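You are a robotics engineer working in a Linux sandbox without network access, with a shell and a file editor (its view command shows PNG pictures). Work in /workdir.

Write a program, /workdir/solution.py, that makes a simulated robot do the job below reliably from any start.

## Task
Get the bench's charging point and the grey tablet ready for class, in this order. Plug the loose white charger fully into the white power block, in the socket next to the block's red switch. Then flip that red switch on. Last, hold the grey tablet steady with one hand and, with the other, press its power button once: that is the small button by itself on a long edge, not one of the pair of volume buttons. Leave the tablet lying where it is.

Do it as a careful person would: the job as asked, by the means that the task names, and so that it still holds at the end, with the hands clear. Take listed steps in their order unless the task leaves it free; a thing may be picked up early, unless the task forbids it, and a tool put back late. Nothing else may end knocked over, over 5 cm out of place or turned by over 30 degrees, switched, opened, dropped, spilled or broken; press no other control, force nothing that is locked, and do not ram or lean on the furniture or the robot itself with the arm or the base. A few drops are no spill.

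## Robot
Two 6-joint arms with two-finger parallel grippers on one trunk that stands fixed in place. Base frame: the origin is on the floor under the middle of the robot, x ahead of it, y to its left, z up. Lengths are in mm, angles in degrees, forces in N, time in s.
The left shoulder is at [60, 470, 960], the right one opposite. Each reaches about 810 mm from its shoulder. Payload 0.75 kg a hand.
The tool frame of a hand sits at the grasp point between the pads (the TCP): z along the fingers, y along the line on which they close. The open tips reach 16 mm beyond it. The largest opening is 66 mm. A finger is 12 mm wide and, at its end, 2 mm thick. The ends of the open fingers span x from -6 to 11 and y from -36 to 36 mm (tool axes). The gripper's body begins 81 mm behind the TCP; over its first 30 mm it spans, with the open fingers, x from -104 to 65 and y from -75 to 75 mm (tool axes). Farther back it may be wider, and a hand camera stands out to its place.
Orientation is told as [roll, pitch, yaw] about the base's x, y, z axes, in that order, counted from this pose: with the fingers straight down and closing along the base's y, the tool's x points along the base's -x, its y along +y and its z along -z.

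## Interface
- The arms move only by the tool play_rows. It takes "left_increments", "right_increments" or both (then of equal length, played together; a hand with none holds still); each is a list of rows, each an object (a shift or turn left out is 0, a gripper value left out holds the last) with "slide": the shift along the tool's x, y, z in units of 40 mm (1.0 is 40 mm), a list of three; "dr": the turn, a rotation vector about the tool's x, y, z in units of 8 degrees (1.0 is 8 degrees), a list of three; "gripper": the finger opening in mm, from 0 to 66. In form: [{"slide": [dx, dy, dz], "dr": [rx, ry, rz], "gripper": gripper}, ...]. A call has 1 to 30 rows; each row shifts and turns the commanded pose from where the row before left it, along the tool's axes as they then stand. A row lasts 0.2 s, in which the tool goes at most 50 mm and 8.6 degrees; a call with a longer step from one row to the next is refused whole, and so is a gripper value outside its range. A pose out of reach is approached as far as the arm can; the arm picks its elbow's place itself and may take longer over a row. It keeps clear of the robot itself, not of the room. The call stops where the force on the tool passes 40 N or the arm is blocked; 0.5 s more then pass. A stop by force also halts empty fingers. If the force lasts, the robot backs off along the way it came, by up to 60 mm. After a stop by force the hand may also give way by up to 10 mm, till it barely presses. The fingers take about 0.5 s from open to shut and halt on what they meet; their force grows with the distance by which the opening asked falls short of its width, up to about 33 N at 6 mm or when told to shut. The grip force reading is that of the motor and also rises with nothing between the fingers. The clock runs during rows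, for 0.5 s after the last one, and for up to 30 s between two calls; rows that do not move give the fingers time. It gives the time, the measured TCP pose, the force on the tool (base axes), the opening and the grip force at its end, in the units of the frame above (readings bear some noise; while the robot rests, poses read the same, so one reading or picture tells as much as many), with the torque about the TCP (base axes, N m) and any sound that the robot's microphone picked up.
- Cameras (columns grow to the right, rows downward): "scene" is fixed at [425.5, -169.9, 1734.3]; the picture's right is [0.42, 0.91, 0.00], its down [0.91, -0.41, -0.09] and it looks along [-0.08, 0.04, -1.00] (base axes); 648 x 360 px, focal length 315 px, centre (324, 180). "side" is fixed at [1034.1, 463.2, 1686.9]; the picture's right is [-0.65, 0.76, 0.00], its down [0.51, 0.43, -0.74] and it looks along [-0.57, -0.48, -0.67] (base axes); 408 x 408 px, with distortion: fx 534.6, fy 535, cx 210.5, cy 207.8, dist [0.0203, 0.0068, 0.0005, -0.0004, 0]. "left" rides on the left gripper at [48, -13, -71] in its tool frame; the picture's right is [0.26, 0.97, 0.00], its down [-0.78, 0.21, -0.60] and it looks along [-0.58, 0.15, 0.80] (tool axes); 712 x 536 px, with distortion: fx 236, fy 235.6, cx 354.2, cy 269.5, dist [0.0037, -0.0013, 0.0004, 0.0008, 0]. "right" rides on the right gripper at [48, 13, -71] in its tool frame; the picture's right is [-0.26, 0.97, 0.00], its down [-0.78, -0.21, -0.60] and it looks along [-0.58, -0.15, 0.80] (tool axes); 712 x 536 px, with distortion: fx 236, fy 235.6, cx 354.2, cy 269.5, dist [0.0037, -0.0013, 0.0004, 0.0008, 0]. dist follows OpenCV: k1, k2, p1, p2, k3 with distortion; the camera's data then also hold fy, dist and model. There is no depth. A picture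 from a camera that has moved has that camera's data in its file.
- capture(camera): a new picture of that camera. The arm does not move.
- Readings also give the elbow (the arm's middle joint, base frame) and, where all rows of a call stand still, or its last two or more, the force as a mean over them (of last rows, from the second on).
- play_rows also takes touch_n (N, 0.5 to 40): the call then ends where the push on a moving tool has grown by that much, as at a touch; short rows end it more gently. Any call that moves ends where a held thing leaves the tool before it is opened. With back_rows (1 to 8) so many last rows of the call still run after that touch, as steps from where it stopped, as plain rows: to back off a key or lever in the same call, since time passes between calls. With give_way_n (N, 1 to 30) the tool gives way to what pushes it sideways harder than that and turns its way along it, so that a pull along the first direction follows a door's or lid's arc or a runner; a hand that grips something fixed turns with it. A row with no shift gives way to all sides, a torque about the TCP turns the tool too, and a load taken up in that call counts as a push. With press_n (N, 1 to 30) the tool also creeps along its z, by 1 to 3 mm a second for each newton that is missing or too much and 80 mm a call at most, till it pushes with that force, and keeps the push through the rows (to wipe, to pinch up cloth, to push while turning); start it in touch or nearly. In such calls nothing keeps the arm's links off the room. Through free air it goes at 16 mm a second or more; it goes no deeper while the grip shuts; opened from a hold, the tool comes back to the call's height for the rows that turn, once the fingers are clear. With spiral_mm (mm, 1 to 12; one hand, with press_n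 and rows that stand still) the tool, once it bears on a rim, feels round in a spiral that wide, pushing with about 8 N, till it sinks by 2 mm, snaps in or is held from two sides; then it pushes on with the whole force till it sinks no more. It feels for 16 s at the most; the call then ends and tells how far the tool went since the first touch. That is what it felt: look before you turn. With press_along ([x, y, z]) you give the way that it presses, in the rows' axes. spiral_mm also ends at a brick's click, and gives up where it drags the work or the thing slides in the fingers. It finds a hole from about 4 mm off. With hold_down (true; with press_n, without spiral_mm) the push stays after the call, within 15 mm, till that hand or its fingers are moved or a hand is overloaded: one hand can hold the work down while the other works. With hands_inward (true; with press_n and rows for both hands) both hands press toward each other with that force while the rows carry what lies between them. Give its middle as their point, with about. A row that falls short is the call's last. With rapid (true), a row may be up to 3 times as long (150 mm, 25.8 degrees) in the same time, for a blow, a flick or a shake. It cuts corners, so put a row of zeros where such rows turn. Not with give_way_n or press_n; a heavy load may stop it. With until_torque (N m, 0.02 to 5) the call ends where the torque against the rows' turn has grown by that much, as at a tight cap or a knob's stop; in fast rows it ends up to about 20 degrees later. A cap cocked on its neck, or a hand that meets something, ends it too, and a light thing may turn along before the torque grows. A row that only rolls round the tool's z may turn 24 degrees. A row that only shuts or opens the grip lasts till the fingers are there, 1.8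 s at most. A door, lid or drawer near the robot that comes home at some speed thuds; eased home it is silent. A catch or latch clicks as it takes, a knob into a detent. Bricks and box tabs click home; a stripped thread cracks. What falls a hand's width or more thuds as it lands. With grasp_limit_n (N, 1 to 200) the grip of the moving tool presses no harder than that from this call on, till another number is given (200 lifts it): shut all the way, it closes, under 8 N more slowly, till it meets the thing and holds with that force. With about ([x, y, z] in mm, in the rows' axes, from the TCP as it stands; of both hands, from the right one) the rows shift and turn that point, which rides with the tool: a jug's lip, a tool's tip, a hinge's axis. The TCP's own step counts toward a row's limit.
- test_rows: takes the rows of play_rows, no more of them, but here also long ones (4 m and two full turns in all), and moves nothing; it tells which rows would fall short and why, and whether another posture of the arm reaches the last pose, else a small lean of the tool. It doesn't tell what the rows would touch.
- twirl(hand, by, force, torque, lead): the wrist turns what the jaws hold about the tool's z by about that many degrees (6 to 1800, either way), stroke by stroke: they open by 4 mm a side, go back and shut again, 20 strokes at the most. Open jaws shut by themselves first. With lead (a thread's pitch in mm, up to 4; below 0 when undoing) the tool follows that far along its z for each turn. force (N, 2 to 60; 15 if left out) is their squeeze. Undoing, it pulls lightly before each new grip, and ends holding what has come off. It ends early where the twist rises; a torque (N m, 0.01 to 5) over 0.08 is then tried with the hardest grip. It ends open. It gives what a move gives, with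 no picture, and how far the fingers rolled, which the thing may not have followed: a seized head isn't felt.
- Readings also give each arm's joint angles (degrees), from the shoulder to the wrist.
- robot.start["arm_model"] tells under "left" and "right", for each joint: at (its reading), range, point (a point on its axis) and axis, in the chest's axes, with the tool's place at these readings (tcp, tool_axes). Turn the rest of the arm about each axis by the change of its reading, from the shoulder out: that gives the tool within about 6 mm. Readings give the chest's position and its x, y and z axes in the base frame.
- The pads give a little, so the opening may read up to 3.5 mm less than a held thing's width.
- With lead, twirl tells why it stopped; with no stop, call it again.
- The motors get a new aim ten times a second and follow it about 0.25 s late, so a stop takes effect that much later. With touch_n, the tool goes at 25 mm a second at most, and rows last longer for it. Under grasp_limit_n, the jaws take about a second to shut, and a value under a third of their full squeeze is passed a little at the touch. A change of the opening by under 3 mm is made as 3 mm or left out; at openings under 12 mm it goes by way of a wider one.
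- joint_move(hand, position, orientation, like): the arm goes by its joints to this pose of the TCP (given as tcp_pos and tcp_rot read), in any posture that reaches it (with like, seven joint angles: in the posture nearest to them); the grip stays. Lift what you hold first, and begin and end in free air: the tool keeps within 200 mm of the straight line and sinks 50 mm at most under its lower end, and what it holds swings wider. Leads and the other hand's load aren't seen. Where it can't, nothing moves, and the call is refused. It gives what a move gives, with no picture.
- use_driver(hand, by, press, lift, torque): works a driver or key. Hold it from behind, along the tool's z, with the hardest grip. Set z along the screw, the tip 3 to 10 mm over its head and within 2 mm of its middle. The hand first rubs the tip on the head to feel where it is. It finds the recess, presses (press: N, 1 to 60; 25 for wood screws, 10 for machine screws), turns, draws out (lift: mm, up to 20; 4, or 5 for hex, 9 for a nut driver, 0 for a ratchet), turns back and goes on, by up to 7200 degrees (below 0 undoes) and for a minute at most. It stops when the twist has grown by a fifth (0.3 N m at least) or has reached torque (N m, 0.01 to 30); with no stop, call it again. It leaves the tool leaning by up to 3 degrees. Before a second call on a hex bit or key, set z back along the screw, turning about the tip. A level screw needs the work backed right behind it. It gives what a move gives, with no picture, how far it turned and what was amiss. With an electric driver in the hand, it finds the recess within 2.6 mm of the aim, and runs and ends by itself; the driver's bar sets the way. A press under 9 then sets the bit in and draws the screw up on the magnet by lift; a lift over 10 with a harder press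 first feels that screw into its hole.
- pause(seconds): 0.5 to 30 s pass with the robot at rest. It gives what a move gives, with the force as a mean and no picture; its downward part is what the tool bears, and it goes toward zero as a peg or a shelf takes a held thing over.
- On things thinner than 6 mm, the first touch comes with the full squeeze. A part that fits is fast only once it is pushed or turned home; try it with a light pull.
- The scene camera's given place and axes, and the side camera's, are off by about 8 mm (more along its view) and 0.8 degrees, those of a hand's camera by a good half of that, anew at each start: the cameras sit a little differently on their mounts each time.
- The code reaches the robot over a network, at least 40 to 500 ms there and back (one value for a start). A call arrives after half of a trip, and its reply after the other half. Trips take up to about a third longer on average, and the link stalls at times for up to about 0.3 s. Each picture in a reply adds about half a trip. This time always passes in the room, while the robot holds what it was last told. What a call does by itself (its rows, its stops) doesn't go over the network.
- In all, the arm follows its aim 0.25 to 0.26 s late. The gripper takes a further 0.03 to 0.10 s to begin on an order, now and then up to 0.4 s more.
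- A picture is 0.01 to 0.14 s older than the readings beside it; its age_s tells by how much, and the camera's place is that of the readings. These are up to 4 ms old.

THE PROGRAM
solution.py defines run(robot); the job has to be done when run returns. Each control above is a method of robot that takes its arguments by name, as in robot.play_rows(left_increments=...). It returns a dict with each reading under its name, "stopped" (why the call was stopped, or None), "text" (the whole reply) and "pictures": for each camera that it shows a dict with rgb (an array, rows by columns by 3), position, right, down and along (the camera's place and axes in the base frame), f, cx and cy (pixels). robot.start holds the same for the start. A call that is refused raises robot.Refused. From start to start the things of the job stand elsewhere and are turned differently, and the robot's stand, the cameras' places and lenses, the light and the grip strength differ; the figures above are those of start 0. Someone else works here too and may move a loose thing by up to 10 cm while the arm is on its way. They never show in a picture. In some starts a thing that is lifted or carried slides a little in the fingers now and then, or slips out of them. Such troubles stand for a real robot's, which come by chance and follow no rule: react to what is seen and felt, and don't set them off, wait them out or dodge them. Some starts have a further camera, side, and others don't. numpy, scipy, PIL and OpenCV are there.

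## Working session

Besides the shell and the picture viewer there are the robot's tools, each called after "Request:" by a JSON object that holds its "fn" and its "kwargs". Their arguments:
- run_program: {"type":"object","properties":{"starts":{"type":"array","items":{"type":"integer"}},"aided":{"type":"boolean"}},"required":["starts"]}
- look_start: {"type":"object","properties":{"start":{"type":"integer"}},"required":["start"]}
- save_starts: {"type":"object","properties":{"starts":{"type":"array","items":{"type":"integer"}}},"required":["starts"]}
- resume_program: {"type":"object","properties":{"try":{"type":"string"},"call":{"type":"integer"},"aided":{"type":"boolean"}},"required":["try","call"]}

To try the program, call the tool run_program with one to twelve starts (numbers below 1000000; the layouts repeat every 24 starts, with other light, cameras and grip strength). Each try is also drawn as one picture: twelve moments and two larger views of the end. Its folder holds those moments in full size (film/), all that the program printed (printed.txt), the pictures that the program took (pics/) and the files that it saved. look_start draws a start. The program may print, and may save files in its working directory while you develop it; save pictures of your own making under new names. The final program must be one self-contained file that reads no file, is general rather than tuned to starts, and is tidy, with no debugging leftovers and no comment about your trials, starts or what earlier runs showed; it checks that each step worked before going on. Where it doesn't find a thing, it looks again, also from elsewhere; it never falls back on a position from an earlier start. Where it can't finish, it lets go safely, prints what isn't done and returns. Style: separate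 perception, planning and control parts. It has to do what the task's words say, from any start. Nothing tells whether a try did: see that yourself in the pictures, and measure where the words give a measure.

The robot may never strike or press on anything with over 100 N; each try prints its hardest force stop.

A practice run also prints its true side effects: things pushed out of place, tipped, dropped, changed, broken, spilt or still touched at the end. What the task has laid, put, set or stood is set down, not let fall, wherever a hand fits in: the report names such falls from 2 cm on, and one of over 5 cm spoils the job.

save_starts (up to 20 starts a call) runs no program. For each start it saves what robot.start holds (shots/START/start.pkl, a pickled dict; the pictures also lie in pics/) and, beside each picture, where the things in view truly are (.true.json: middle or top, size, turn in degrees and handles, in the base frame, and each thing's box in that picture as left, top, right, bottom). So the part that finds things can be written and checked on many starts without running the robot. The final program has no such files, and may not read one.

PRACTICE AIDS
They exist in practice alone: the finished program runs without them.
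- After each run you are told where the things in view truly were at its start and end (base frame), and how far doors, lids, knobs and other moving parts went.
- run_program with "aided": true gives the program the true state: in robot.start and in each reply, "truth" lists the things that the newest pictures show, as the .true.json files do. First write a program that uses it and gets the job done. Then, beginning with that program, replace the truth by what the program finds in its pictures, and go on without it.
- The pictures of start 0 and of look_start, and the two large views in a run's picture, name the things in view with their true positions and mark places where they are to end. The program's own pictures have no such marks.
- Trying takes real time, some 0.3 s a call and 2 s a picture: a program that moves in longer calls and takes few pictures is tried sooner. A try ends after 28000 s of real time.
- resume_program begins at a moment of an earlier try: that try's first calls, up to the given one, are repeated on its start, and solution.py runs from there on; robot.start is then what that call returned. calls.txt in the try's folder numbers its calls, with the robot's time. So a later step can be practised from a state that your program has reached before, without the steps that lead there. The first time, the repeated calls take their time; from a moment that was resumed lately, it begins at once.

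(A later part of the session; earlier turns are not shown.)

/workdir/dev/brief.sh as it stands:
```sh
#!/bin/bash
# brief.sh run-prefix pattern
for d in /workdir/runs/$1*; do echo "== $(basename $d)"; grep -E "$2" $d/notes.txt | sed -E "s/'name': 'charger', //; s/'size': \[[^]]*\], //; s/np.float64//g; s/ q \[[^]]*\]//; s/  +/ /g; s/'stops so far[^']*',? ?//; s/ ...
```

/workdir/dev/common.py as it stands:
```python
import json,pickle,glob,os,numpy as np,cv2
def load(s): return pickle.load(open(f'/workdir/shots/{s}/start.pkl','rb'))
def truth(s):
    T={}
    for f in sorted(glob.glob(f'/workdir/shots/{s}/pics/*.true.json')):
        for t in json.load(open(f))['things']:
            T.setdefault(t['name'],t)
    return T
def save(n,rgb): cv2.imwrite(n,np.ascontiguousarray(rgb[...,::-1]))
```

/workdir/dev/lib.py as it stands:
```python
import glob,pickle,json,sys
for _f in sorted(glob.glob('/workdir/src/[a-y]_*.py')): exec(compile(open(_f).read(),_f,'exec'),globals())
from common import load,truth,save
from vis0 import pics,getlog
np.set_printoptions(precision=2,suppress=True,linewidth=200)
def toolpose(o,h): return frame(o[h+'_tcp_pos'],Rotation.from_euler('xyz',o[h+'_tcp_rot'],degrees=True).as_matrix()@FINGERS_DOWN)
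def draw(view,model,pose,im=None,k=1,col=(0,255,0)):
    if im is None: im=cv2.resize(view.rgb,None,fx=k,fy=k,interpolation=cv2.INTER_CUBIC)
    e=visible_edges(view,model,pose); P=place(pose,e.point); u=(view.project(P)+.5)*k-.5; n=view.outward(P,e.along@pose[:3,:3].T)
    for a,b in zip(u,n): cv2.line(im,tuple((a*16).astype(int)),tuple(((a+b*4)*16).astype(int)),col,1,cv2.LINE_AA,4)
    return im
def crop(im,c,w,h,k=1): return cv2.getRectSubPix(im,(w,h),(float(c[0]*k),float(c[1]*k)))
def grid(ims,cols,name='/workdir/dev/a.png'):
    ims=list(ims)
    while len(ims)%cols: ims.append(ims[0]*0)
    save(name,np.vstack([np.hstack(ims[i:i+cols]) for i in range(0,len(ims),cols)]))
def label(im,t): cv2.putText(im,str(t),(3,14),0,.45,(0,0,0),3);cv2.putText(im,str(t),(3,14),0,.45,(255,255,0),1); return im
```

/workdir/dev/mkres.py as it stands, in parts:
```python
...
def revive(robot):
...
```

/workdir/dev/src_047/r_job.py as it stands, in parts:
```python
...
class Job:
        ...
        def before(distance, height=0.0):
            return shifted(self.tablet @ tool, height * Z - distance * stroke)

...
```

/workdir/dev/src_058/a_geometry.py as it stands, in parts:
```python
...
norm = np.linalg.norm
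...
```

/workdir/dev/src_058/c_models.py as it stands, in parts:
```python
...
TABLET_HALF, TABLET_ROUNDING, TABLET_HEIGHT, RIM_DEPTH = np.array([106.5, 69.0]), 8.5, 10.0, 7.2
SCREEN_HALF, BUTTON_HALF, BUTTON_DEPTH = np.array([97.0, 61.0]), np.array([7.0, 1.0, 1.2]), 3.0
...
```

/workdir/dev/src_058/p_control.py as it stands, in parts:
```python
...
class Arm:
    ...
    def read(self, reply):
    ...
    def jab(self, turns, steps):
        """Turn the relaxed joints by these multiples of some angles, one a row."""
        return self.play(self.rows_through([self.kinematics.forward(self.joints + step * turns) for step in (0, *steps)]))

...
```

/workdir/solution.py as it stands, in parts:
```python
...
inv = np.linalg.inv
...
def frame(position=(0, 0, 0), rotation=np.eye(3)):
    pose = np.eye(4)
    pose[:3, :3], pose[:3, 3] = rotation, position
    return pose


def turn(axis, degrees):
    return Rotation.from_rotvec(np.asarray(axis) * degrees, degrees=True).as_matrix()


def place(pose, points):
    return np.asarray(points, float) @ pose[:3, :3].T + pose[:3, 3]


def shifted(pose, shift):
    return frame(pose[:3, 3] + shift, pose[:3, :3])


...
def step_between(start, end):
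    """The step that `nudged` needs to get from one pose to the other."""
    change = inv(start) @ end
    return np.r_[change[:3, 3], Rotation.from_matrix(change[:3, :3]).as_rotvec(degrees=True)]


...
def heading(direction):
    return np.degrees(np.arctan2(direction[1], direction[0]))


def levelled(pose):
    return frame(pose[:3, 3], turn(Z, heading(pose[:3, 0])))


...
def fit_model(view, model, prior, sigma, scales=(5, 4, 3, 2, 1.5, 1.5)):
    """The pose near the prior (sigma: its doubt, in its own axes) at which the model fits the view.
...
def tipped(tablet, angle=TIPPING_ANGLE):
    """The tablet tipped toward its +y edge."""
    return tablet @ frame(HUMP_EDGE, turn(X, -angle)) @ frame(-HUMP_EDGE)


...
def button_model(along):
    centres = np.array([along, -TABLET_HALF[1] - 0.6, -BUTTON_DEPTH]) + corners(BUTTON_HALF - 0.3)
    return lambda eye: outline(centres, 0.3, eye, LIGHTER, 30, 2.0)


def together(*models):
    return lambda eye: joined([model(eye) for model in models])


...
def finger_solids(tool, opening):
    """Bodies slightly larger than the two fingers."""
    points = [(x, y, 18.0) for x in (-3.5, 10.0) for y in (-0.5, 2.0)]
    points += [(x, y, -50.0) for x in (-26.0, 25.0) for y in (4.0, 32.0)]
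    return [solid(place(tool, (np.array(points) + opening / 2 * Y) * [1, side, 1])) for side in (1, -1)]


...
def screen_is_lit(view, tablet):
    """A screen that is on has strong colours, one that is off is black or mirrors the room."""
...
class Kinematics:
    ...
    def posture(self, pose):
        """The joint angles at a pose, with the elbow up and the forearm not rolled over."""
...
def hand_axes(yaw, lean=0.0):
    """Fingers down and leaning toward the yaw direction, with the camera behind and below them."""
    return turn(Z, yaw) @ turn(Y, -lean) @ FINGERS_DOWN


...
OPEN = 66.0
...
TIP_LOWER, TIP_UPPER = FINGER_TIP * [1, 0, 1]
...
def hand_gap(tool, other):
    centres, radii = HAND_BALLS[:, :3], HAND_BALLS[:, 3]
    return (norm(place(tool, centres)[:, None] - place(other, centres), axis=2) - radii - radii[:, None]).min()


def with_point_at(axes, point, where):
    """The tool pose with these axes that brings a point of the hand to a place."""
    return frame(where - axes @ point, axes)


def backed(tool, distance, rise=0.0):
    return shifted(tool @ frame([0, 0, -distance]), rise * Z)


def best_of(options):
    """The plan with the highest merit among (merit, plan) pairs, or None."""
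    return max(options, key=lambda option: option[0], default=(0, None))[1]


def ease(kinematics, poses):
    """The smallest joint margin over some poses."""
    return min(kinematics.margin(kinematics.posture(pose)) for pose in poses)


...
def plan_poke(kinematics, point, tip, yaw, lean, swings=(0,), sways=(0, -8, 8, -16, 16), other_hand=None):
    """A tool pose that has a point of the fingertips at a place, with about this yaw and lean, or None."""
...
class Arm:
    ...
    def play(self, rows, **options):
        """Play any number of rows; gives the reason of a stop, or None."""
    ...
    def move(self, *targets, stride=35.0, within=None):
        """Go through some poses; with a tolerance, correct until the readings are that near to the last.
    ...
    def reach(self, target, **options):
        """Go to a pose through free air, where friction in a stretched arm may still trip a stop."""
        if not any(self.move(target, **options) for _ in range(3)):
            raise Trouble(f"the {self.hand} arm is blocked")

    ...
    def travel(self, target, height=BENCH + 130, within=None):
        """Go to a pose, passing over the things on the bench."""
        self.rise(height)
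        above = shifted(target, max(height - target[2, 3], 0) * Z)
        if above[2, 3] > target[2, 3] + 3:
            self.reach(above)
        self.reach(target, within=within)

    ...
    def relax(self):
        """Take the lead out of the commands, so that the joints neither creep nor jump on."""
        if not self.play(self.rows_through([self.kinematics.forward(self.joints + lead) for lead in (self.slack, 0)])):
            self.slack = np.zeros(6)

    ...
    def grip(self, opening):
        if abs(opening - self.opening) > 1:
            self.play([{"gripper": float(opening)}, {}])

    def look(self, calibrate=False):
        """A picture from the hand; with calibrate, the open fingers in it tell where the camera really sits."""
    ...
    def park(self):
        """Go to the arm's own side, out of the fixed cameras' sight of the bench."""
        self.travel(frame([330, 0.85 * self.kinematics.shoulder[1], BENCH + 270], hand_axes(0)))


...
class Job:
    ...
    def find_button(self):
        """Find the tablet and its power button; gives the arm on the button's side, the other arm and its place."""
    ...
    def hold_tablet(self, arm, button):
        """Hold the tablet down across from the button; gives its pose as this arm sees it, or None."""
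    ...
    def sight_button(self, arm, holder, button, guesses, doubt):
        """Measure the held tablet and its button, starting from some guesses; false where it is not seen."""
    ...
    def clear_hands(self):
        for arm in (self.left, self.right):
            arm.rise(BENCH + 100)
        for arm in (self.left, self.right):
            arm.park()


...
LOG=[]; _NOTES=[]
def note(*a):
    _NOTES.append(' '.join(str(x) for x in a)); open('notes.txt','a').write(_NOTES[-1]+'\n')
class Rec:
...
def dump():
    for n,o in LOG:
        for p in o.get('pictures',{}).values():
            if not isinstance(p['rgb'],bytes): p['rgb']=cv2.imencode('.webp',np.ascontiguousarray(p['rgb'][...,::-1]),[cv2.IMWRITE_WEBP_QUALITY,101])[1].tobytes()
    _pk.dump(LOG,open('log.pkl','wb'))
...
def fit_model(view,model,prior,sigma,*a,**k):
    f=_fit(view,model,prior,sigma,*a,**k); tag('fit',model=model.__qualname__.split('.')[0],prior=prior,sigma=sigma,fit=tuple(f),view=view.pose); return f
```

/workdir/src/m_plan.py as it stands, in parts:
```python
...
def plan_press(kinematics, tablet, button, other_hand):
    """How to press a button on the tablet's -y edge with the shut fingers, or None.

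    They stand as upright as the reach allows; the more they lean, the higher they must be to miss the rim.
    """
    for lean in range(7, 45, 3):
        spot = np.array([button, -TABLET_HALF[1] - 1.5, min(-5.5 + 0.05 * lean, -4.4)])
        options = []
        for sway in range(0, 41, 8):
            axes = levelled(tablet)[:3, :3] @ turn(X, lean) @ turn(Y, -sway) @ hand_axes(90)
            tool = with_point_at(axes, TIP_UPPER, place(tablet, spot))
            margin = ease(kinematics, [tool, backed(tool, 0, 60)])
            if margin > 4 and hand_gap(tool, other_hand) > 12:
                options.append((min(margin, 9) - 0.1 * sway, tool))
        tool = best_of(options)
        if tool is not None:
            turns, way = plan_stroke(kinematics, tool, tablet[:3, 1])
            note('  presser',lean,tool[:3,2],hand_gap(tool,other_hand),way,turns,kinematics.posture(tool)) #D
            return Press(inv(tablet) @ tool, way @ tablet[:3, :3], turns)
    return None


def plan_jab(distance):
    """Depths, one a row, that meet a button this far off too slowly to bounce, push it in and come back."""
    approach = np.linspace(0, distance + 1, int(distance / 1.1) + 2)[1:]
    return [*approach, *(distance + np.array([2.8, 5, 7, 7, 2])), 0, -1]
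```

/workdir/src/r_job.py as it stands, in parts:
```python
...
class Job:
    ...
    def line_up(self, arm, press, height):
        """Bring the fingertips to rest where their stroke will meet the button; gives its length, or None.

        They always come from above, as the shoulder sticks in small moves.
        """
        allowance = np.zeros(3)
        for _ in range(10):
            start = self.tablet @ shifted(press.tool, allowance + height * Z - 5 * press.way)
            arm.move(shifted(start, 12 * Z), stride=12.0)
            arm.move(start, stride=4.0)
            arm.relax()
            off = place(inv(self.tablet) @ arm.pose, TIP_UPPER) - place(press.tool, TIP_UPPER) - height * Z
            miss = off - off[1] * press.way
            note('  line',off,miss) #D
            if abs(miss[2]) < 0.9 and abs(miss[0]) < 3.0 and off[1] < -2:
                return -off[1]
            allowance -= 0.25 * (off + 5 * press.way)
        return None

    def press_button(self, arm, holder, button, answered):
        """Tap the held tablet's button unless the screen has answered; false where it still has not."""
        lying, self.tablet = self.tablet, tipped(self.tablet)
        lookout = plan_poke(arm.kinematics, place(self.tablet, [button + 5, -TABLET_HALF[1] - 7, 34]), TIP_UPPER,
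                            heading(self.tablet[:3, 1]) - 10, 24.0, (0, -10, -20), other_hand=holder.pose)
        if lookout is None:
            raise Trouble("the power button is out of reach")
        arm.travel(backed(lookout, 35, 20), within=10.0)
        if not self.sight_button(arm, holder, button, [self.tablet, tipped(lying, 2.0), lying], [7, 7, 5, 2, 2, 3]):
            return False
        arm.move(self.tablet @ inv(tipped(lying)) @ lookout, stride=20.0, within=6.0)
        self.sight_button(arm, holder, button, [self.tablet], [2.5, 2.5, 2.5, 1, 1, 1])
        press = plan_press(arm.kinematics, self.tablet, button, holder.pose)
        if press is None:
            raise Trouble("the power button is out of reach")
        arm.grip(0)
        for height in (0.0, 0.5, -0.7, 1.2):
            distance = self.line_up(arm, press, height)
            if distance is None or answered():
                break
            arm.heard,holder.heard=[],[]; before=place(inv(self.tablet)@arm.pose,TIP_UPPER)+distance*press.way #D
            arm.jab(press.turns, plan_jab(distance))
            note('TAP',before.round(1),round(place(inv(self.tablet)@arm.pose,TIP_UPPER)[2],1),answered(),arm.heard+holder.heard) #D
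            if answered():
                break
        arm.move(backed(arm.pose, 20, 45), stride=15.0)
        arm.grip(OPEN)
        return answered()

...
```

```bash
cd /workdir/dev; cat > e30.py <<'E'
NEAR=np.array([3.3,-33.,16.8])
def plan_pinch(kin,tablet,button,other,least=9):
    for lean in range(least,45,3):
        options=[]
        for sway in range(0,41,8):
            axes=levelled(tablet)[:3,:3]@turn(X,lean)@turn(Y,-sway)@hand_axes(0)
            tool=with_point_at(axes,NEAR,place(tablet,[button,-70.5,AIM]))
            margin=ease(kin,[tool,backed(tool,0,60)])
            if margin>4 and hand_gap(tool,other)>12: options.append((min(margin,9)-.2*sway,tool))
        tool=best_of(options)
        if tool is not None:
            note('  presser',lean,tool[:3,2],hand_gap(tool,other),kin.posture(tool)); return inv(tablet)@tool
def line(job,arm,tool):
    way=tool[:3,1]/tool[1,1]; allowance=np.zeros(3)
    for _ in range(10):
        start=job.tablet@shifted(tool,allowance-7*way)
        arm.move(shifted(start,12*Z),stride=12.); arm.move(start,stride=4.); arm.relax()
        off=place(inv(job.tablet)@arm.pose,NEAR)-place(tool,NEAR); miss=off-off[1]*way
        note('  line',off,miss)
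        if abs(miss[2])<1.2 and abs(miss[0])<4 and off[1]<-2: return off,miss
        allowance-=.25*(off+7*way)
    return off,miss
AIM=-4.5
def run(robot):
    robot=Rec(robot); job=revive(robot); robot.capture(camera='scene')
    t=[t for t in LOG[-1][1]['truth'] if t['name']=='tablet' and t['centre'][1]<300][0]; job.tablet=frame([*t['centre'][:2],715.])
    job.left.offsets.doubt*=5; job.left.mount_support=0.55
    try:
        arm,holder,button=job.find_button(); lit=screen_is_lit(arm.look(),job.tablet); lying=job.tablet
        arm.park(); held=job.hold_tablet(holder,button); job.tablet=tipped(lying)
        lookout=inv(job.tablet)@plan_poke(arm.kinematics,place(job.tablet,[button+5,-76,34]),TIP_UPPER,heading(job.tablet[:3,1])-10,24.,(0,-10,-20),other_hand=holder.pose)
        for r in range(1):
            arm.travel(backed(job.tablet@lookout,35,20),within=10.); arm.grip(OPEN)
            job.sight_button(arm,holder,button,[job.tablet],[7,7,5,2,2,3])
            arm.move(job.tablet@lookout,stride=20.,within=6.); job.sight_button(arm,holder,button,[job.tablet],[2.5,2.5,2.5,1,1,1])
            tool=plan_pinch(arm.kinematics,job.tablet,button,holder.pose)
            arm.reach(shifted(job.tablet@tool,50*Z),within=6.)
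            job.sight_button(arm,holder,button,[job.tablet],[2.5,2.5,2.5,1,1,1])
            for k,limit in enumerate([2,2,3,3,4,4,1.3,6]):
                off,miss=line(job,arm,tool)
                if k==0: arm.look()
                now=screen_is_lit(holder.look(),held)
                if now!=lit: note('TAP accident'); lit=now
                for rep in range(2):
                    arm.heard,holder.heard=[],[]; p0=place(inv(job.tablet)@arm.pose,NEAR); t0=arm.reply['clock']
                    arm.play([{'gripper':0.}],grasp_limit_n=limit); p1=place(inv(job.tablet)@arm.pose,NEAR+[0,33-arm.opening/2,0]); w=arm.opening; g=arm.reply['right_gripper_force']; h=len(arm.heard); t1=arm.reply['clock']
                    arm.play([{'gripper':66.},{}])
                    now=screen_is_lit(holder.look(),held)
                    note('TAP',limit,'lit' if lit else 'dark',p0.round(1),p1.round(1),w,g,round(t1-t0,1),now!=lit,h,len(arm.heard+holder.heard)); lit=now
            arm.move(backed(arm.pose,20,45),stride=15.)
        t=robot.truth.get('tablet',{}); note('RESULT',t.get('centre'),t.get('yaw'))
        job.clear_hands()
    except Trouble as t: print('TROUBLE',t)
    finally: dump()
E
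python3 mkres.py 047_start109 106 e30.py; python3 -m py_compile ../solution.py
```

```text
(no output)
```

Request:
{"fn": "resume_program", "kwargs": {"try": "047_start109", "call": 106, "aided": true}}

```text
start 109: the program ran to its end; ended at 421 s after 171 calls; force stops 0; side effects: none; picture: runs/060_start109/film.png
truly, at the start (base frame, mm): charger middle [331.0, -30.0, 736.0], turned 69.0 degrees; desk socket middle [577.0, -235.0, 746.0], turned -90.0 degrees; power block switch middle [497.0, -230.0, 748.0], turned to -12.0 degrees (shut -12.0, open 12.0); tablet middle [290.0, 120.0, 710.0], turned 90.0 degrees; grey tablet power button middle [368.0, 52.0, 712.0], slid to -0.0 (shut 0.0, open 0.0); charging plug middle [415.0, 101.0, 708.0], turned 0.0 degrees; charging lead middle [465.0, -73.0, 710.0]; spray bottle trigger middle [730.0, 63.0, 930.0], turned to -0.0 degrees (shut 0.0, open 20.0); spray bottle middle [730.0, 100.0, 840.0], turned 90.0 degrees
truly, at the end (base frame, mm): charger middle [577.0, -235.0, 771.0], turned -90.0 degrees; desk socket middle [577.0, -235.0, 746.0], turned -90.0 degrees; power block switch middle [497.0, -230.0, 748.0], turned to 11.9 degrees (shut -12.0, open 12.0); tablet middle [304.0, 120.0, 711.0], turned 98.0 degrees; tablet middle [460.0, 615.0, 710.0], turned 176.0 degrees; charging plug middle [415.0, 101.0, 708.0], turned 0.0 degrees; highlighter middle [671.0, 315.0, 713.0], turned 95.0 degrees; pen middle [680.0, 375.0, 710.0], turned -4.0 degrees
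truly, parts that move: power block switch turns from -12 (shut) to 12 (open) degrees: -12 at the start, -12 to 11.9 on the way, 11.9 at the end; grey tablet power button slides from 0 (shut) to 0 (open) mm: -0 at the start, -0 to 0.3 on the way, -0 at the end; spray bottle trigger turns from 0 (shut) to 20 (open) degrees: -0 at the start, -0 to -0 on the way, -0 at the end; grey tablet volume down button slides from 0 (shut) to 0 (open) mm: -0 at the start, -0 to -0 on the way, -0 at the end; grey tablet volume up button slides from 0 (shut) to 0 (open) mm: -0 at the start, -0 to -0 on the way, -0 at the end
```

```bash
cd /workdir; cat runs/060*/notes.txt | grep -E "TAP|presser|RESULT|near" | cut -c1-180; grep -c "  line" runs/060*/notes.txt
```

```text
  near 0.97 183 [ 0.35  0.75  1.46 -0.29  0.36 -2.06] [-0.2  -4.69] [0.16 0.28 0.28 0.17 0.18 0.13] [366.0, 49.0, 720.0]
  near 0.88 143 [ 0.04 -0.55  0.41 -0.03 -0.18 -0.33] [ 0.01 -4.71] [0.2  0.55 0.28 0.31 0.14 0.13] [366.0, 49.0, 720.0]
  presser 9 [ 0.28  0.14 -0.95] 17.400744549548847 [ 64.75  64.44  45.93 -13.76  56.03  75.27]
  near 0.76 109 [-0.76  0.39  0.43  0.14 -0.32  0.11] [ 0.32 -4.57] [0.3  0.31 0.79 0.36 0.55 0.18] [366.0, 49.0, 720.0]
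TAP 2 dark [ 77.4 -77.6  -5.1] [ 80.2 -69.5  -2.8] 44.1 1.4 6.2 True 1 1
TAP 2 lit [ 79.7 -78.6  -5.8] [ 80.1 -69.2  -3.4] 42.4 1.8 5.9 True 2 2
TAP 2 dark [ 77.6 -77.6  -5.3] [ 79.1 -69.3  -3.9] 40.7 1.4 5.9 True 2 2
TAP 2 lit [ 78.  -79.6  -6.5] [ 79.4 -69.1  -3.9] 41.6 1.6 5.9 True 1 1
TAP 3 dark [ 78.8 -78.4  -5.4] [ 83.6 -68.3  -2.6] 36.9 2.2 5.9 True 2 2
TAP 3 lit [ 80.3 -79.6  -5.6] [ 85.3 -67.5  -1.8] 33.1 3.0 6.4 True 1 1
TAP 3 dark [ 78.5 -80.2  -7.2] [ 83.9 -67.3  -4.6] 27.9 2.7 6.0 False 1 1
TAP 3 dark [ 80.1 -83.5  -8.8] [ 82.9 -66.7  -4.3] 27.0 2.3 6.0 False 0 0
TAP 4 dark [ 77.4 -77.7  -6.1] [ 80.4 -65.4  -5. ] 30.6 3.1 6.0 False 0 0
TAP 4 dark [ 78.4 -81.5  -8.7] [ 80.5 -64.6  -3.4] 24.9 2.5 5.9 False 0 0
TAP 4 dark [ 79.7 -77.4  -5.1] [ 83.4 -62.9  -2.4] 27.7 3.2 5.9 False 0 0
TAP 4 dark [ 80.4 -79.5  -6.6] [ 82.6 -62.5  -2.2] 28.7 2.2 6.0 False 0 0
TAP 1.3 dark [ 76.4 -79.1  -6.3] [ 77.2 -62.9  -2.8] 27.7 1.6 5.9 False 0 0
TAP 1.3 dark [ 76.7 -80.9  -7. ] [ 78.5 -62.8  -1.2] 28.3 1.0 6.0 False 0 0
TAP 6 dark [ 76.  -74.1  -6.6] [ 79.9 -61.1  -3.8] 24.9 4.0 6.0 False 0 0
TAP 6 dark [ 77.  -78.1  -8.1] [ 80.8 -60.2  -3.9] 23.4 3.7 6.0 False 0 0
RESULT [304.0, 120.0, 713.0] 98.0
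28
```

```bash
cd /workdir/dev; cat > t50.py <<'E'
from lib import *
import os
for run in sys.argv[1:]:
    L=pickle.load(open(glob.glob('/workdir/runs/'+run+'*')[0]+'/log.pkl','rb')); out=[]
    for n,o in L:
        if n in('tag','start'): continue
        rows=o['args'].get('right_increments'); h=o.get('heard')
        kind='J' if rows and len(rows)>=9 and all(norm(r.get('slide',[0]))*40<14 for r in rows) and len(rows)<22 else 'c' if n=='capture' else '.'
        if n=='capture' and o['args']['camera']=='left': kind='|'
        out.append(kind+('' if not h else '(%d)'%len(h.split(','))))
    print(run,''.join(out))
E
python3 t50.py 057 058 059_start115
```

```text
057 c.c.cc..|...|......c.c.............J(1)|......J(1)|............J|.........J(1)|............J|......J(1)|.....c.c..........J|..............................J(1)|.........J|............J(1)|.........J(1)|......J(1)|.....c.c..........J(1)|......J|.........J(1)|.........J(1)|.........cJcc....|..|.......c...c.......J(1)|......J(1)|.........J|.........J(1)|...J(1)|...J(1)|.....c.c....J|...............J|...............J(1)|.........J(1)|......J(1)|............J|.....c.c...................J(1)|............J(1)|...J(1)|.......(1)|.......
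058 c.c.cc...|...|.......c.c......................J(1)|...............J|..............................J(1)|...........................J(1)|...........................J|.....................J(1)|.....c.c................J(2)|............J|............J(1)|..............................J|......J(1)|......J(1)|.....c.c.........................J(1)|..................J|...............J(1)|...............J(1)|.........c.cc...|..|.......c....c................J|..................J|.........J(1)|............J(1)|............J|..................J(1)|.....c....c.........................J|...............J(1)|.........J|............J|...J|..............................J(1)|.....c
059_start115 ..cc.c.cc.c..c...c.c..c...c..c.c..c..c.c.c.c....c....c.cJcJ(1).J..c..J.c.c....(1)....c.cc.c.cc..|.|......c...c................(1)......|..|......
```

```bash
cd /workdir; grep -E "TAP|screen|  line" runs/057*/notes.txt | tail -28 | cut -c1-100; grep -E "TAP|screen|  line" runs/058*/notes.txt | grep -B8 -A3 "False 2" | cut -c1-100
```

```text
TAP 0 lit [ 78.8 -70.5  -6.9] -5.9 True 1
  line [ 9.22 -4.63  3.4 ] [3.13 0.   3.95]
  line [ 5.9  -4.47  1.66] [0.02 0.   2.2 ]
  line [ 7.4  -3.01 -0.29] [3.44 0.   0.07]
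  line [ 5.36 -5.93 -1.05] [-2.43  0.   -0.34]
  screen 292 0.82 [-1.14 -0.96 -0.4 ]
TAP 1 dark [ 76.1 -70.5  -6.3] -7.8 True 0
  line [ 6.33 -5.18 -3.37] [-0.42  0.   -2.81]
  line [ 5.77 -9.06 -0.59] [-6.04  0.    0.39]
  line [ 9.16 -2.41  2.32] [6.02 0.   2.59]
  line [ 6.59 -4.48  2.65] [0.75 0.   3.14]
  line [ 6.46 -2.77  3.42] [2.85 0.   3.72]
  line [ 7.29 -4.86  0.6 ] [0.94 0.   1.13]
  screen 292 0.83 [-1.14 -0.96 -0.46]
TAP 0 lit [ 79.4 -70.5  -4.9] -6.7 False 1
  line [ 9.22 -5.46  1.68] [2.1  0.   2.28]
  line [ 6.21 -7.74 -0.99] [-3.89  0.   -0.15]
  line [ 8.3  -1.14  3.56] [6.81 0.   3.68]
  line [ 5.28 -3.48  0.41] [0.73 0.   0.79]
  screen 292 0.82 [-1.14 -0.96 -0.41]
TAP 1 lit [ 79.2 -70.5  -5.2] -5.4 False 1
  line [ 7.27 -6.11 -0.13] [-0.7   0.    0.53]
  screen 292 0.0 [-0.    0.03  0.06]
TAP 0 lit [ 77.8 -70.5  -5.5] -6.6 True 1
  line [ 8.72 -4.35  1.28] [3.05 0.   1.76]
  line [ 7.09 -6.65 -1.48] [-1.58  0.   -0.75]
  screen 292 0.82 [-1.14 -0.96 -0.43]
TAP 1 dark [ 76.9 -70.5  -6.8] -7.9 True 1
  screen 329 0.79 [-1.13 -0.95 -0.4 ]
TAP 1 dark [ 78.3 -70.5  -4.7] -7.1 True 1
  line [ 6.63 -3.05  2.78] [2.56 0.   3.22]
  line [ 9.34 -5.27  1.96] [2.31 0.   2.73]
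  line [ 4.98 -6.68 -2.6 ] [-3.92  0.   -1.62]
  line [ 6.66 -4.04  1.21] [1.28 0.   1.8 ]
  line [ 6.45 -4.2  -0.21] [0.85 0.   0.4 ]
  screen 329 0.78 [-1.13 -0.95 -0.38]
TAP 0 lit [ 78.8 -70.5  -4.1] -5.6 False 2
  line [ 8.15 -4.15  3.07] [2.62 0.   3.68]
  line [ 8.11 -3.44  4.31] [3.53 0.   4.81]
  line [ 7.46 -4.79  1.5 ] [1.08 0.   2.19]
```

```bash
cd /workdir; python3 - <<'E'
p='src/r_job.py'; s=open(p).read()
s=s.replace("height * Z - 5 * press.way","height * Z - 8 * press.way").replace("(off + 5 * press.way)","(off + 8 * press.way)").replace("and off[1] < -2:","and off[1] < -3:")
open(p,'w').write(s)
E
cd dev; cat > after.py <<'E'
"""after.py run... : call number just after the switch was checked"""
import sys,pickle,glob
for run in sys.argv[1:]:
  for d in sorted(glob.glob('/workdir/runs/'+run+'*')):
    L=pickle.load(open(d+'/log.pkl','rb')); n=-1; last=None
    for name,o in L:
        if name!='tag': n+=1
        elif o['name']=='fit' and o['model']=='rocker_model': last=n
    print(d.split('/')[-1],last)
E
python3 after.py 059_start117 059_start115 059_start110 059_start112
cat > e31.py <<'E'
def run(robot):
    robot=Rec(robot); job=revive(robot); robot.capture(camera='scene')
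    t=[t for t in LOG[-1][1]['truth'] if t['name']=='tablet' and t['centre'][1]<300][0]; job.tablet=frame([*t['centre'][:2],715.])
    job.left.offsets.doubt*=5; job.left.mount_support=0.55
    try:
        for rnd in range(2):
            arm,holder,button=job.find_button(); lit=screen_is_lit(arm.look(),job.tablet); lying=job.tablet
            arm.park(); held=job.hold_tablet(holder,button); job.tablet=tipped(lying)
            lookout=inv(job.tablet)@plan_poke(arm.kinematics,place(job.tablet,[button+5,-76,34]),TIP_UPPER,heading(job.tablet[:3,1])-10,24.,(0,-10,-20),other_hand=holder.pose)
            for r in range(3):
                arm.travel(backed(job.tablet@lookout,35,20),within=10.); arm.grip(OPEN)
                job.sight_button(arm,holder,button,[job.tablet],[7,7,5,2,2,3])
                arm.move(job.tablet@lookout,stride=20.,within=6.); job.sight_button(arm,holder,button,[job.tablet],[2.5,2.5,2.5,1,1,1]); arm.grip(0)
                press=plan_press(arm.kinematics,job.tablet,button,holder.pose)
                for k in range(6 if r<2 else 4):
                    gap=job.line_up(arm,press,0.)
                    if gap is None: note('TAP none'); continue
                    now=screen_is_lit(holder.look(),held)
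                    if now!=lit: note('TAP accident'); lit=now
                    arm.heard,holder.heard=[],[]; before=place(inv(job.tablet)@arm.pose,TIP_UPPER)-gap*-press.way
                    arm.jab(press.turns,plan_jab(gap))
                    now=screen_is_lit(holder.look(),held)
                    note('TAP',round(gap,1),'lit' if lit else 'dark',before.round(1),round(place(inv(job.tablet)@arm.pose,TIP_UPPER)[2],1),now!=lit,len(arm.heard+holder.heard)); lit=now
                arm.move(backed(arm.pose,20,45),stride=15.)
            t=robot.truth.get('tablet',{}); note('RESULT',t.get('centre'),t.get('yaw'))
            job.clear_hands()
    except Trouble as t: print('TROUBLE',t)
    finally: dump()
E
```

```text
059_start117 94
059_start115 80
059_start110 117
059_start112 79
```

```bash
cd /workdir/dev; python3 mkres.py 059_start115 80 e31.py; python3 -m py_compile ../solution.py
```

```text
(no output)
```

Request:
{"fn": "resume_program", "kwargs": {"try": "059_start115", "call": 80, "aided": true}}

```text
start 115: the program ran to its end; ended at 1054 s after 574 calls; force stops 5, the hardest at 40 N; side effects: none; picture: runs/061_start115/film.png
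truly, at the start (base frame, mm): charger middle [350.0, -57.0, 737.0], turned 53.0 degrees; desk socket middle [627.0, -235.0, 746.0], turned -90.0 degrees; power block switch middle [547.0, -230.0, 748.0], turned to -12.0 degrees (shut -12.0, open 12.0); tablet middle [340.0, 120.0, 710.0], turned 90.0 degrees; grey tablet power button middle [418.0, 52.0, 712.0], slid to -0.0 (shut 0.0, open 0.0); charging plug middle [465.0, 101.0, 708.0], turned 0.0 degrees; charging lead middle [490.0, -88.0, 711.0]; spray bottle trigger middle [780.0, 63.0, 930.0], turned to -0.0 degrees (shut 0.0, open 20.0)
truly, at the end (base frame, mm): charger middle [627.0, -235.0, 771.0], turned -90.0 degrees; desk socket middle [627.0, -235.0, 746.0], turned -90.0 degrees; power block switch middle [547.0, -230.0, 748.0], turned to 12.0 degrees (shut -12.0, open 12.0); tablet middle [351.0, 126.0, 710.0], turned 94.0 degrees; tablet middle [510.0, 615.0, 710.0], turned 176.0 degrees; charging plug middle [466.0, 101.0, 708.0], turned 0.0 degrees
truly, parts that move: power block switch turns from -12 (shut) to 12 (open) degrees: -12 at the start, -12 to 12 on the way, 12 at the end; grey tablet power button slides from 0 (shut) to 0 (open) mm: -0 at the start, -0 to -0 on the way, -0 at the end; spray bottle trigger turns from 0 (shut) to 20 (open) degrees: -0 at the start, -0 to -0 on the way, -0 at the end; grey tablet volume down button slides from 0 (shut) to 0 (open) mm: -0 at the start, -0 to -0 on the way, -0 at the end; grey tablet volume up button slides from 0 (shut) to 0 (open) mm: -0 at the start, -0 to -0 on the way, -0 at the end
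```

```bash
cd /workdir; cat runs/061*/notes.txt | grep -E "TAP|RESULT" | cut -c1-180; grep -c "  line" runs/061*/notes.txt; grep presser runs/061*/notes.txt | cut -c1-40
```

```text
TAP 9.1 dark [ 76.4 -70.5  -4.9] -5.0 True 1
TAP 7.8 lit [ 78.8 -70.5  -4.6] -4.9 True 1
TAP 7.9 dark [ 76.6 -70.5  -5.9] -7.3 True 1
TAP 7.3 lit [ 79.9 -70.5  -5.3] -5.3 True 1
TAP 7.6 dark [ 79.8 -70.5  -4.4] -7.3 True 1
TAP 6.9 lit [ 78.8 -70.5  -5.6] -5.9 True 1
TAP 8.5 dark [ 77.8 -70.5  -5.2] -4.5 True 1
TAP 9.0 lit [ 77.4 -70.5  -4.8] -6.8 True 1
TAP 6.3 dark [ 79.4 -70.5  -4.6] -3.7 True 1
TAP 8.4 lit [ 78.3 -70.5  -4.6] -6.3 True 1
TAP 9.5 dark [ 76.8 -70.5  -5.8] -7.2 True 1
TAP 7.6 lit [ 79.4 -70.5  -5.8] -6.3 True 1
TAP 9.2 dark [ 77.8 -70.5  -5.8] -6.1 True 1
TAP 7.1 lit [ 80.8 -70.5  -4.5] -5.9 True 1
TAP none
TAP 9.3 dark [ 76.8 -70.5  -5.3] -4.0 True 1
RESULT [345.0, 122.0, 713.0] 89.0
TAP 8.8 lit [ 76.5 -70.5  -6. ] -8.3 False 0
TAP 9.2 lit [ 76.  -70.5  -5.7] -7.0 True 0
TAP 8.6 dark [ 76.5 -70.5  -4.9] -5.2 True 1
TAP 9.1 lit [ 74.9 -70.5  -4.6] -6.6 False 0
TAP 9.2 lit [ 75.5 -70.5  -5.5] -7.1 False 0
TAP 9.7 lit [ 76.8 -70.5  -4.5] -6.3 True 1
TAP 8.4 dark [ 75.6 -70.5  -4.9] -6.4 False 0
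TAP 6.2 dark [ 79.3 -70.5  -4.9] -6.5 False 0
TAP 9.6 dark [ 75.5 -70.5  -4.5] -3.7 False 0
TAP 9.0 dark [ 76.5 -70.5  -5.6] -4.9 False 0
TAP 7.7 dark [ 79.9 -70.5  -4.5] -5.0 False 0
TAP 6.6 dark [ 79.8 -70.5  -5.2] -5.9 False 0
TAP 8.2 dark [ 76.6 -70.5  -4.3] -4.7 True 1
TAP 7.2 lit [ 78.9 -70.5  -4.9] -5.4 False 0
TAP 9.4 lit [ 74.5 -70.5  -4.9] -7.8 False 0
TAP 6.1 lit [ 78.3 -70.5  -5.7] -5.4 False 0
RESULT [351.0, 125.0, 713.0] 92.0
127
  presser 7 [ 0.41  0.11 -0.91] 18.44087
  presser 7 [ 0.41  0.11 -0.91] 18.27123
  presser 7 [ 0.41  0.11 -0.91] 17.49291
  presser 7 [ 0.52  0.13 -0.84] 23.45164
  presser 7 [ 0.52  0.13 -0.84] 23.47464
  presser 7 [ 0.52  0.13 -0.84] 21.40820
```

```bash
cd /workdir/dev; python3 - <<'E'
s=open('e31.py').read()
s=s.replace('''            lookout=inv(job.tablet)@plan_poke(arm.kinematics,place(job.tablet,[button+5,-76,34]),TIP_UPPER,heading(job.tablet[:3,1])-10,24.,(0,-10,-20),other_hand=holder.pose)
''','''            old=inv(job.tablet)@plan_poke(arm.kinematics,place(job.tablet,[button+5,-76,34]),TIP_UPPER,heading(job.tablet[:3,1])-10,24.,(0,-10,-20),other_hand=holder.pose)
            press=plan_press(arm.kinematics,job.tablet,button,holder.pose)
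            pose=lambda extra,h: with_point_at(turn(X,extra)@press.tool[:3,:3],TIP_UPPER,np.array([button+8,-78,h]))
            lookout=pose(12,34)
            if rnd==0:
                ref=job.tablet
                for name,p in [('old+',backed(old,35,20)),('old',old),('12+',backed(pose(12,34),35,20)),('12',pose(12,34)),('12lo',pose(12,20)),('6',pose(6,34)),('0+',pose(0,60)),('0',pose(0,34)),('0lo',pose(0,20)),('old',old),('12',pose(12,34)),('0',pose(0,34))]:
                    try: arm.move(ref@p,stride=20.,within=6.) if name!='old+' else arm.travel(ref@p,within=10.)
                    except Trouble as t: note('VIEW',name,t); continue
                    v=arm.look(); v.blockers+=finger_solids(holder.pose,holder.opening)
                    f=fit_model(v,together(tablet_model,button_model(button)),ref,[7,7,5,2,2,3] if name=='old+' else [2.5,2.5,2.5,1,1,1])
                    if name=='old+': ref=job.tablet=f.pose
                    note('VIEW',name,round(f.support,2),f.seen,place(inv(ref)@f.pose,[button,-70,-3])-[button,-70,-3],step_between(ref,f.pose)[3:],f.spread[:3],arm.joints.round())
''')
s=s.replace("for rnd in range(2)","for rnd in range(1)")
open('e32.py','w').write(s)
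E
python3 mkres.py 059_start117 94 e32.py; python3 -m py_compile ../solution.py
```

```text
(no output)
```

Request:
{"fn": "resume_program", "kwargs": {"try": "059_start117", "call": 94, "aided": true}}

```text
start 117: the program ran to its end; ended at 572 s after 367 calls; force stops 0; side effects: none; picture: runs/062_start117/film.png
truly, at the start (base frame, mm): charger middle [305.0, -73.0, 736.0], turned -82.0 degrees; desk socket middle [627.0, -235.0, 746.0], turned -90.0 degrees; power block switch middle [547.0, -230.0, 748.0], turned to -12.0 degrees (shut -12.0, open 12.0); tablet middle [340.0, 120.0, 710.0], turned 90.0 degrees; grey tablet volume down button middle [306.0, 52.0, 712.0], slid to -0.0 (shut 0.0, open 0.0); grey tablet volume up button middle [284.0, 52.0, 712.0], slid to -0.0 (shut 0.0, open 0.0); charging plug middle [465.0, 101.0, 708.0], turned 0.0 degrees; charging lead middle [476.0, -42.0, 711.0]; spray bottle trigger middle [780.0, 63.0, 930.0], turned to -0.0 degrees (shut 0.0, open 20.0)
truly, at the end (base frame, mm): charger middle [627.0, -235.0, 771.0], turned -90.0 degrees; desk socket middle [627.0, -235.0, 746.0], turned -90.0 degrees; power block switch middle [547.0, -230.0, 748.0], turned to 11.9 degrees (shut -12.0, open 12.0); tablet middle [347.0, 123.0, 710.0], turned 93.0 degrees; grey tablet power button middle [428.0, 59.0, 712.0], slid to -0.0 (shut 0.0, open 0.0); tablet middle [510.0, 615.0, 710.0], turned 176.0 degrees; charging plug middle [465.0, 101.0, 708.0], turned 3.0 degrees
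truly, parts that move: power block switch turns from -12 (shut) to 12 (open) degrees: -12 at the start, -12 to 11.9 on the way, 11.9 at the end; grey tablet volume down button slides from 0 (shut) to 0 (open) mm: -0 at the start, -0 to -0 on the way, -0 at the end; grey tablet volume up button slides from 0 (shut) to 0 (open) mm: -0 at the start, -0 to -0 on the way, -0 at the end; spray bottle trigger turns from 0 (shut) to 20 (open) degrees: -0 at the start, -0 to -0 on the way, -0 at the end; grey tablet power button slides from 0 (shut) to 0 (open) mm: -0 at the start, -0 to -0 on the way, -0 at the end
```

```bash
cd /workdir; cat runs/062*/notes.txt | grep -E "TAP|RESULT|VIEW" | cut -c1-180; grep -c "  line" runs/062*/notes.txt; grep presser runs/062*/notes.txt | cut -c1-40
```

```text
VIEW old+ 0.97 194 [-0.  0. -0.] [ 0.  0. -0.] [0.15 0.29 0.31] [ 51.  49.  62.  15.  49. -34.]
VIEW old 0.86 152 [-0.36 -0.15  0.84] [ 0.09 -0.08 -0.21] [0.19 0.59 0.29] [ 52.  55.  61.  15.  43. -32.]
VIEW 12+ 0.97 122 [0.69 1.11 2.43] [ 0.34 -0.44 -0.15] [0.7  0.94 1.04] [ 64.  44.  78. -40.  35.  13.]
VIEW 12 0.89 106 [0.17 0.34 2.12] [ 0.39 -0.18 -0.24] [0.69 1.08 0.94] [ 62.  52.  72. -41.  32.  13.]
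VIEW 12lo 0.79 94 [0.34 0.27 2.63] [ 0.64 -0.33 -0.05] [0.8  1.26 1.23] [ 62.  54.  72. -44.  31.  16.]
VIEW 6 0.87 99 [0.26 0.33 2.24] [ 0.34 -0.33 -0.36] [0.7  1.07 0.95] [ 63.  55.  66. -38.  41.   7.]
VIEW 0+ 0.96 122 [1.04 0.54 1.45] [-0.46 -0.89 -0.41] [0.55 0.74 0.92] [ 64.  55.  58. -34.  52.  -2.]
VIEW 0 0.86 106 [0.54 0.44 1.87] [ 0.51 -0.34 -0.23] [0.65 0.9  0.99] [ 64.  58.  58. -36.  50.   0.]
VIEW 0lo 0.81 104 [0.52 0.23 2.42] [ 0.46 -0.5  -0.2 ] [0.69 0.95 1.1 ] [ 64.  59.  58. -36.  48.   2.]
VIEW old 0.86 156 [ 0.48 -0.36  0.4 ] [ 0.04 -0.19 -0.28] [0.18 0.54 0.28] [ 52.  55.  61.  15.  44. -32.]
VIEW 12 0.88 103 [0.7 0.3 2.1] [ 0.25  0.03 -0.39] [0.72 1.16 0.98] [ 62.  52.  72. -42.  32.  14.]
VIEW 0 0.85 104 [0.99 0.55 1.55] [ 0.55 -0.44 -0.14] [0.7  0.93 0.98] [ 64.  57.  59. -35.  49.   1.]
TAP 9.0 dark [ 78.  -70.5  -5.6] -6.0 False 0
TAP 9.6 dark [ 75.9 -70.5  -5.2] -6.8 True 1
TAP 7.5 lit [ 80.1 -70.5  -5.8] -7.0 False 0
TAP 7.7 lit [ 78.5 -70.5  -4.4] -4.1 True 1
TAP 7.9 dark [ 78.2 -70.5  -5.1] -7.5 False 0
TAP 7.2 dark [ 78.9 -70.5  -5.3] -9.7 True 1
TAP 7.0 lit [ 79.6 -70.5  -5.2] -2.4 False 0
TAP 8.5 lit [ 77.6 -70.5  -5.1] -5.5 False 0
TAP 7.9 lit [ 77.5 -70.5  -4.9] -4.8 False 0
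TAP 8.4 lit [ 76.4 -70.5  -5.3] -6.5 False 0
TAP 7.5 lit [ 79.6 -70.5  -4.7] -5.8 False 0
TAP none
TAP 9.4 lit [ 75.6 -70.5  -4.6] -2.9 False 0
TAP 9.7 lit [ 76.1 -70.5  -5.1] -4.7 False 0
TAP none
TAP 8.8 lit [ 76.9 -70.5  -4.7] -6.6 False 0
RESULT [346.0, 122.0, 713.0] 90.0
83
  presser 7 [ 0.53  0.1  -0.84] 16.13638
  presser 7 [ 0.53  0.08 -0.84] 14.88160
  presser 7 [ 0.65  0.06 -0.76] 19.91800
  presser 7 [ 0.65  0.07 -0.76] 18.18620
```

```bash
cd /workdir; python3 - <<'E'
p='src/m_plan.py'; s=open(p).read()
s=s.replace('''    """How to press a button on the tablet's -y edge with the shut fingers, or None.

    They stand as upright as the reach allows; the more they lean, the higher they must be to miss the rim.
    """
    for lean in range(7, 45, 3):
        spot = np.array([button, -TABLET_HALF[1] - 1.5, min(-5.5 + 0.05 * lean, -4.4)])
        options = []
        for sway in range(0, 41, 8):''','''    """How to press a button on the tablet's -y edge with the shut fingers, as upright as can be, or None."""
    spot = np.array([button + 0.7, -TABLET_HALF[1] - 1.5, -BUTTON_DEPTH - 1.6])
    for lean in range(7, 45, 3):
        options = []
        for sway in (0, 8, 16, 24):''')
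open(p,'w').write(s)
p='src/r_job.py'; s=open(p).read()
s=s.replace("(0.0, 0.5, -0.7, 1.2)","(0.0, 1.0, -1.0, 1.8, -1.8)")
open(p,'w').write(s)
E
for d in runs/059* runs/047* runs/032*; do echo "$(basename $d) $(grep -E '^grasp' $d/notes.txt | sed -E 's/np.float64//g; s/.*\) \[/[/; s/\].*/]/' | tr '\n' ' ') | $(grep -E '^  hold ' $d/notes.txt | awk '$3>$2+0.08' | wc -l) slides, $(grep -c '  stands' $d/notes.txt) shifts"; done; cat runs/059_start110/printed.txt | head -5; ls runs/059_start110
```

```text
059_start110 [423.52  -1.22 744.2 ]  | 0 slides, 1 shifts
059_start111 [277.66 -90.98 744.8 ]  | 1 slides, 0 shifts
059_start112 [ 402.94 -159.6   744.75]  | 0 slides, 0 shifts
059_start113 [369.2  -39.94 745.07]  | 0 slides, 0 shifts
059_start114 [311.32 -74.74 743.34]  | 1 slides, 0 shifts
059_start115 [353.38 -63.1  743.3 ]  | 0 slides, 0 shifts
059_start116 [ 405.66 -148.34  744.82]  | 0 slides, 0 shifts
059_start117 [296.78 -60.51 743.52]  | 0 slides, 0 shifts
047_start106 [367.74  46.59 745.1 ]  | 0 slides, 1 shifts
047_start107 [351.61   3.5  744.31]  | 0 slides, 0 shifts
047_start108 [315.27  11.84 744.15]  | 0 slides, 1 shifts
047_start109 [327.96 -28.09 742.66]  | 0 slides, 1 shifts
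032_start100 [ 327.07 -142.83  744.43]  | 3 slides, 1 shifts
032_start101 [352.44 -15.54 743.29]  | 0 slides, 0 shifts
032_start102 [ 246.18 -102.85  746.88]  | 1 slides, 1 shifts
032_start103 [324.96 -87.43 743.77]  | 0 slides, 0 shifts
032_start104 [308.97 -80.3  745.27]  | 0 slides, 0 shifts
032_start105 [240.98 -70.79 744.65]  | 2 slides, 1 shifts
calls.txt
film
film.png
log.pkl
notes.txt
pics
printed.txt
solution.py
```

```bash
cd /workdir; dev/brief.sh 059 'proud|snap|ontop|switch|tap' 150 | grep -v "^[0-9]* push" | cut -c1-140; dev/brief.sh 047 'proud' 200
```

```text
== 059_start110
 proud 0.83 0.98 [-0.94 -0.53 -0.54 0.24 -0.16 -0.88] None
112 tap13 t 183.8 [ 570.57 -240.71 784.79] F [ 3.1 2.3 -8. ] w 0.0 20.1 ['heard: click', ]
 switch 0.95 0.13333333333333333 0.7266424455140766 None
== 059_start111
 proud 0.74 0.93 [ 0.09 -1.14 0.27 1.91 0.26 -0.9 ] None
90 tap13 t 153.9 [ 556.95 -281.99 788.94] F [ 8.5 3.6 -8. ] w 0.0 23.8 ['heard: click']
 switch 0.94 0.3333333333333333 0.690491961805444 None
== 059_start112
 proud 0.75 0.93 [-0.58 -0.92 0.3 0.44 -1.2 -0.33] None
74 tap13 t 118.8 [ 556.55 -282.27 789.44] F [-4.5 -1.7 -9.7] w 0.0 26.0 ['heard: click', ]
 switch 0.94 0.26666666666666666 0.7025092746082106 None
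== 059_start113
 proud 0.82 0.93 [ 0.07 -0.69 0.1 0.78 0.35 -0.63] None
69 tap13 t 108.6 [ 562.29 -237.64 782.85] F [12.5 5.7 -9.2] w 0.0 20.3 ['heard: click']
 switch 0.92 0.4 0.7546163828749406 None
== 059_start114
 proud 0.73 0.94 [-0.95 -0.02 -0.57 2.6 0.41 -0.99] None
57 tap13 t 82.5 [ 515.88 -227.99 785.26] F [-0.7 0. -9.3] w 0.0 26.1 ['heard: click']
 switch 0.93 0.5322000781695048 0.7368421052631579 None
== 059_start115
 proud 0.79 0.94 [-0.9 -0.65 -1.35 0.08 -0.46 -0.48] None
75 tap13 t 140.7 [ 561.71 -239.14 785.49] F [ 5.7 1.2 -8.8] w 0.0 20.8 ['heard: click', ]
 switch 0.96 0.4666666666666667 0.9436367630958558 None
== 059_start116
 proud 0.7 0.91 [ 1.38 -0.55 0.59 0.95 0.68 -0.45] None
69 tap13 t 117.6 [ 565.51 -287.42 782.29] F [ 1.2 -0.2 -9.5] w 0.0 25.5 ['heard: click', ]
 switch 0.92 0.5333333333333333 0.7423117254909716 None
== 059_start117
 proud 0.75 0.95 [-2.51 -1.34 2.75 1.36 -1.75 -0.88] None
70 ontop t 102.6 [ 626.03 -225.09 823.74] F [5.1 2.6 5.2] w 0.0 25.9 
 proud 0.83 0.92 [ 0.69 -0.36 0.47 0.08 -0.82 -0.79] None
89 tap13 t 134.0 [ 552.15 -220.62 782.46] F [ 7.5 3.4 -8.3] w 0.0 25.3 ['heard: click']
 switch 0.95 0.4666666666666667 0.7368421052631579 None
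== 047_start106
 proud 0.74 0.94 [-0.03 -0.66 6.74 0.3 -0.62 -0.44] {'centre': [627.0, -185.0, 777.0], 'yaw': -90.0, 'tilt': 0, 'foot_top_z': [746.0, 809.0]}
 proud 0.78 0.93 [ 1.1 -0.58 0.92 0.6 -0.5 -0.51] {'centre': [627.0, -185.0, 771.0], 'yaw': -90.0, 'tilt': 0, 'foot_top_z': [739.0, 802.0]}
== 047_start107
 proud 0.77 0.94 [-1.27 0.05 1.93 1.51 0.94 -0.65] {'centre': [627.0, -184.0, 773.0], 'yaw': -90.0, 'tilt': 3, 'foot_top_z': [741.0, 806.0]}
 proud 0.74 0.94 [-0.82 -0.24 -1.02 -0.74 0.06 -0.27] {'centre': [627.0, -185.0, 770.0], 'yaw': -90.0, 'tilt': 0, 'foot_top_z': [739.0, 802.0]}
== 047_start108
 proud 0.79 0.95 [ 0.36 -0.33 5.35 0.35 -1.04 -0.68] {'centre': [627.0, -185.0, 776.0], 'yaw': -90.0, 'tilt': 1, 'foot_top_z': [744.0, 808.0]}
 proud 0.81 0.95 [-0.01 -0.25 -0.64 0.18 0.35 -1.07] {'centre': [627.0, -185.0, 771.0], 'yaw': -90.0, 'tilt': 1, 'foot_top_z': [739.0, 802.0]}
== 047_start109
 proud 0.82 0.94 [ 0.12 -0.64 0.21 0.71 -0.66 -0.6 ] {'centre': [577.0, -235.0, 771.0], 'yaw': -90.0, 'tilt': 0, 'foot_top_z': [739.0, 802.0]}
```

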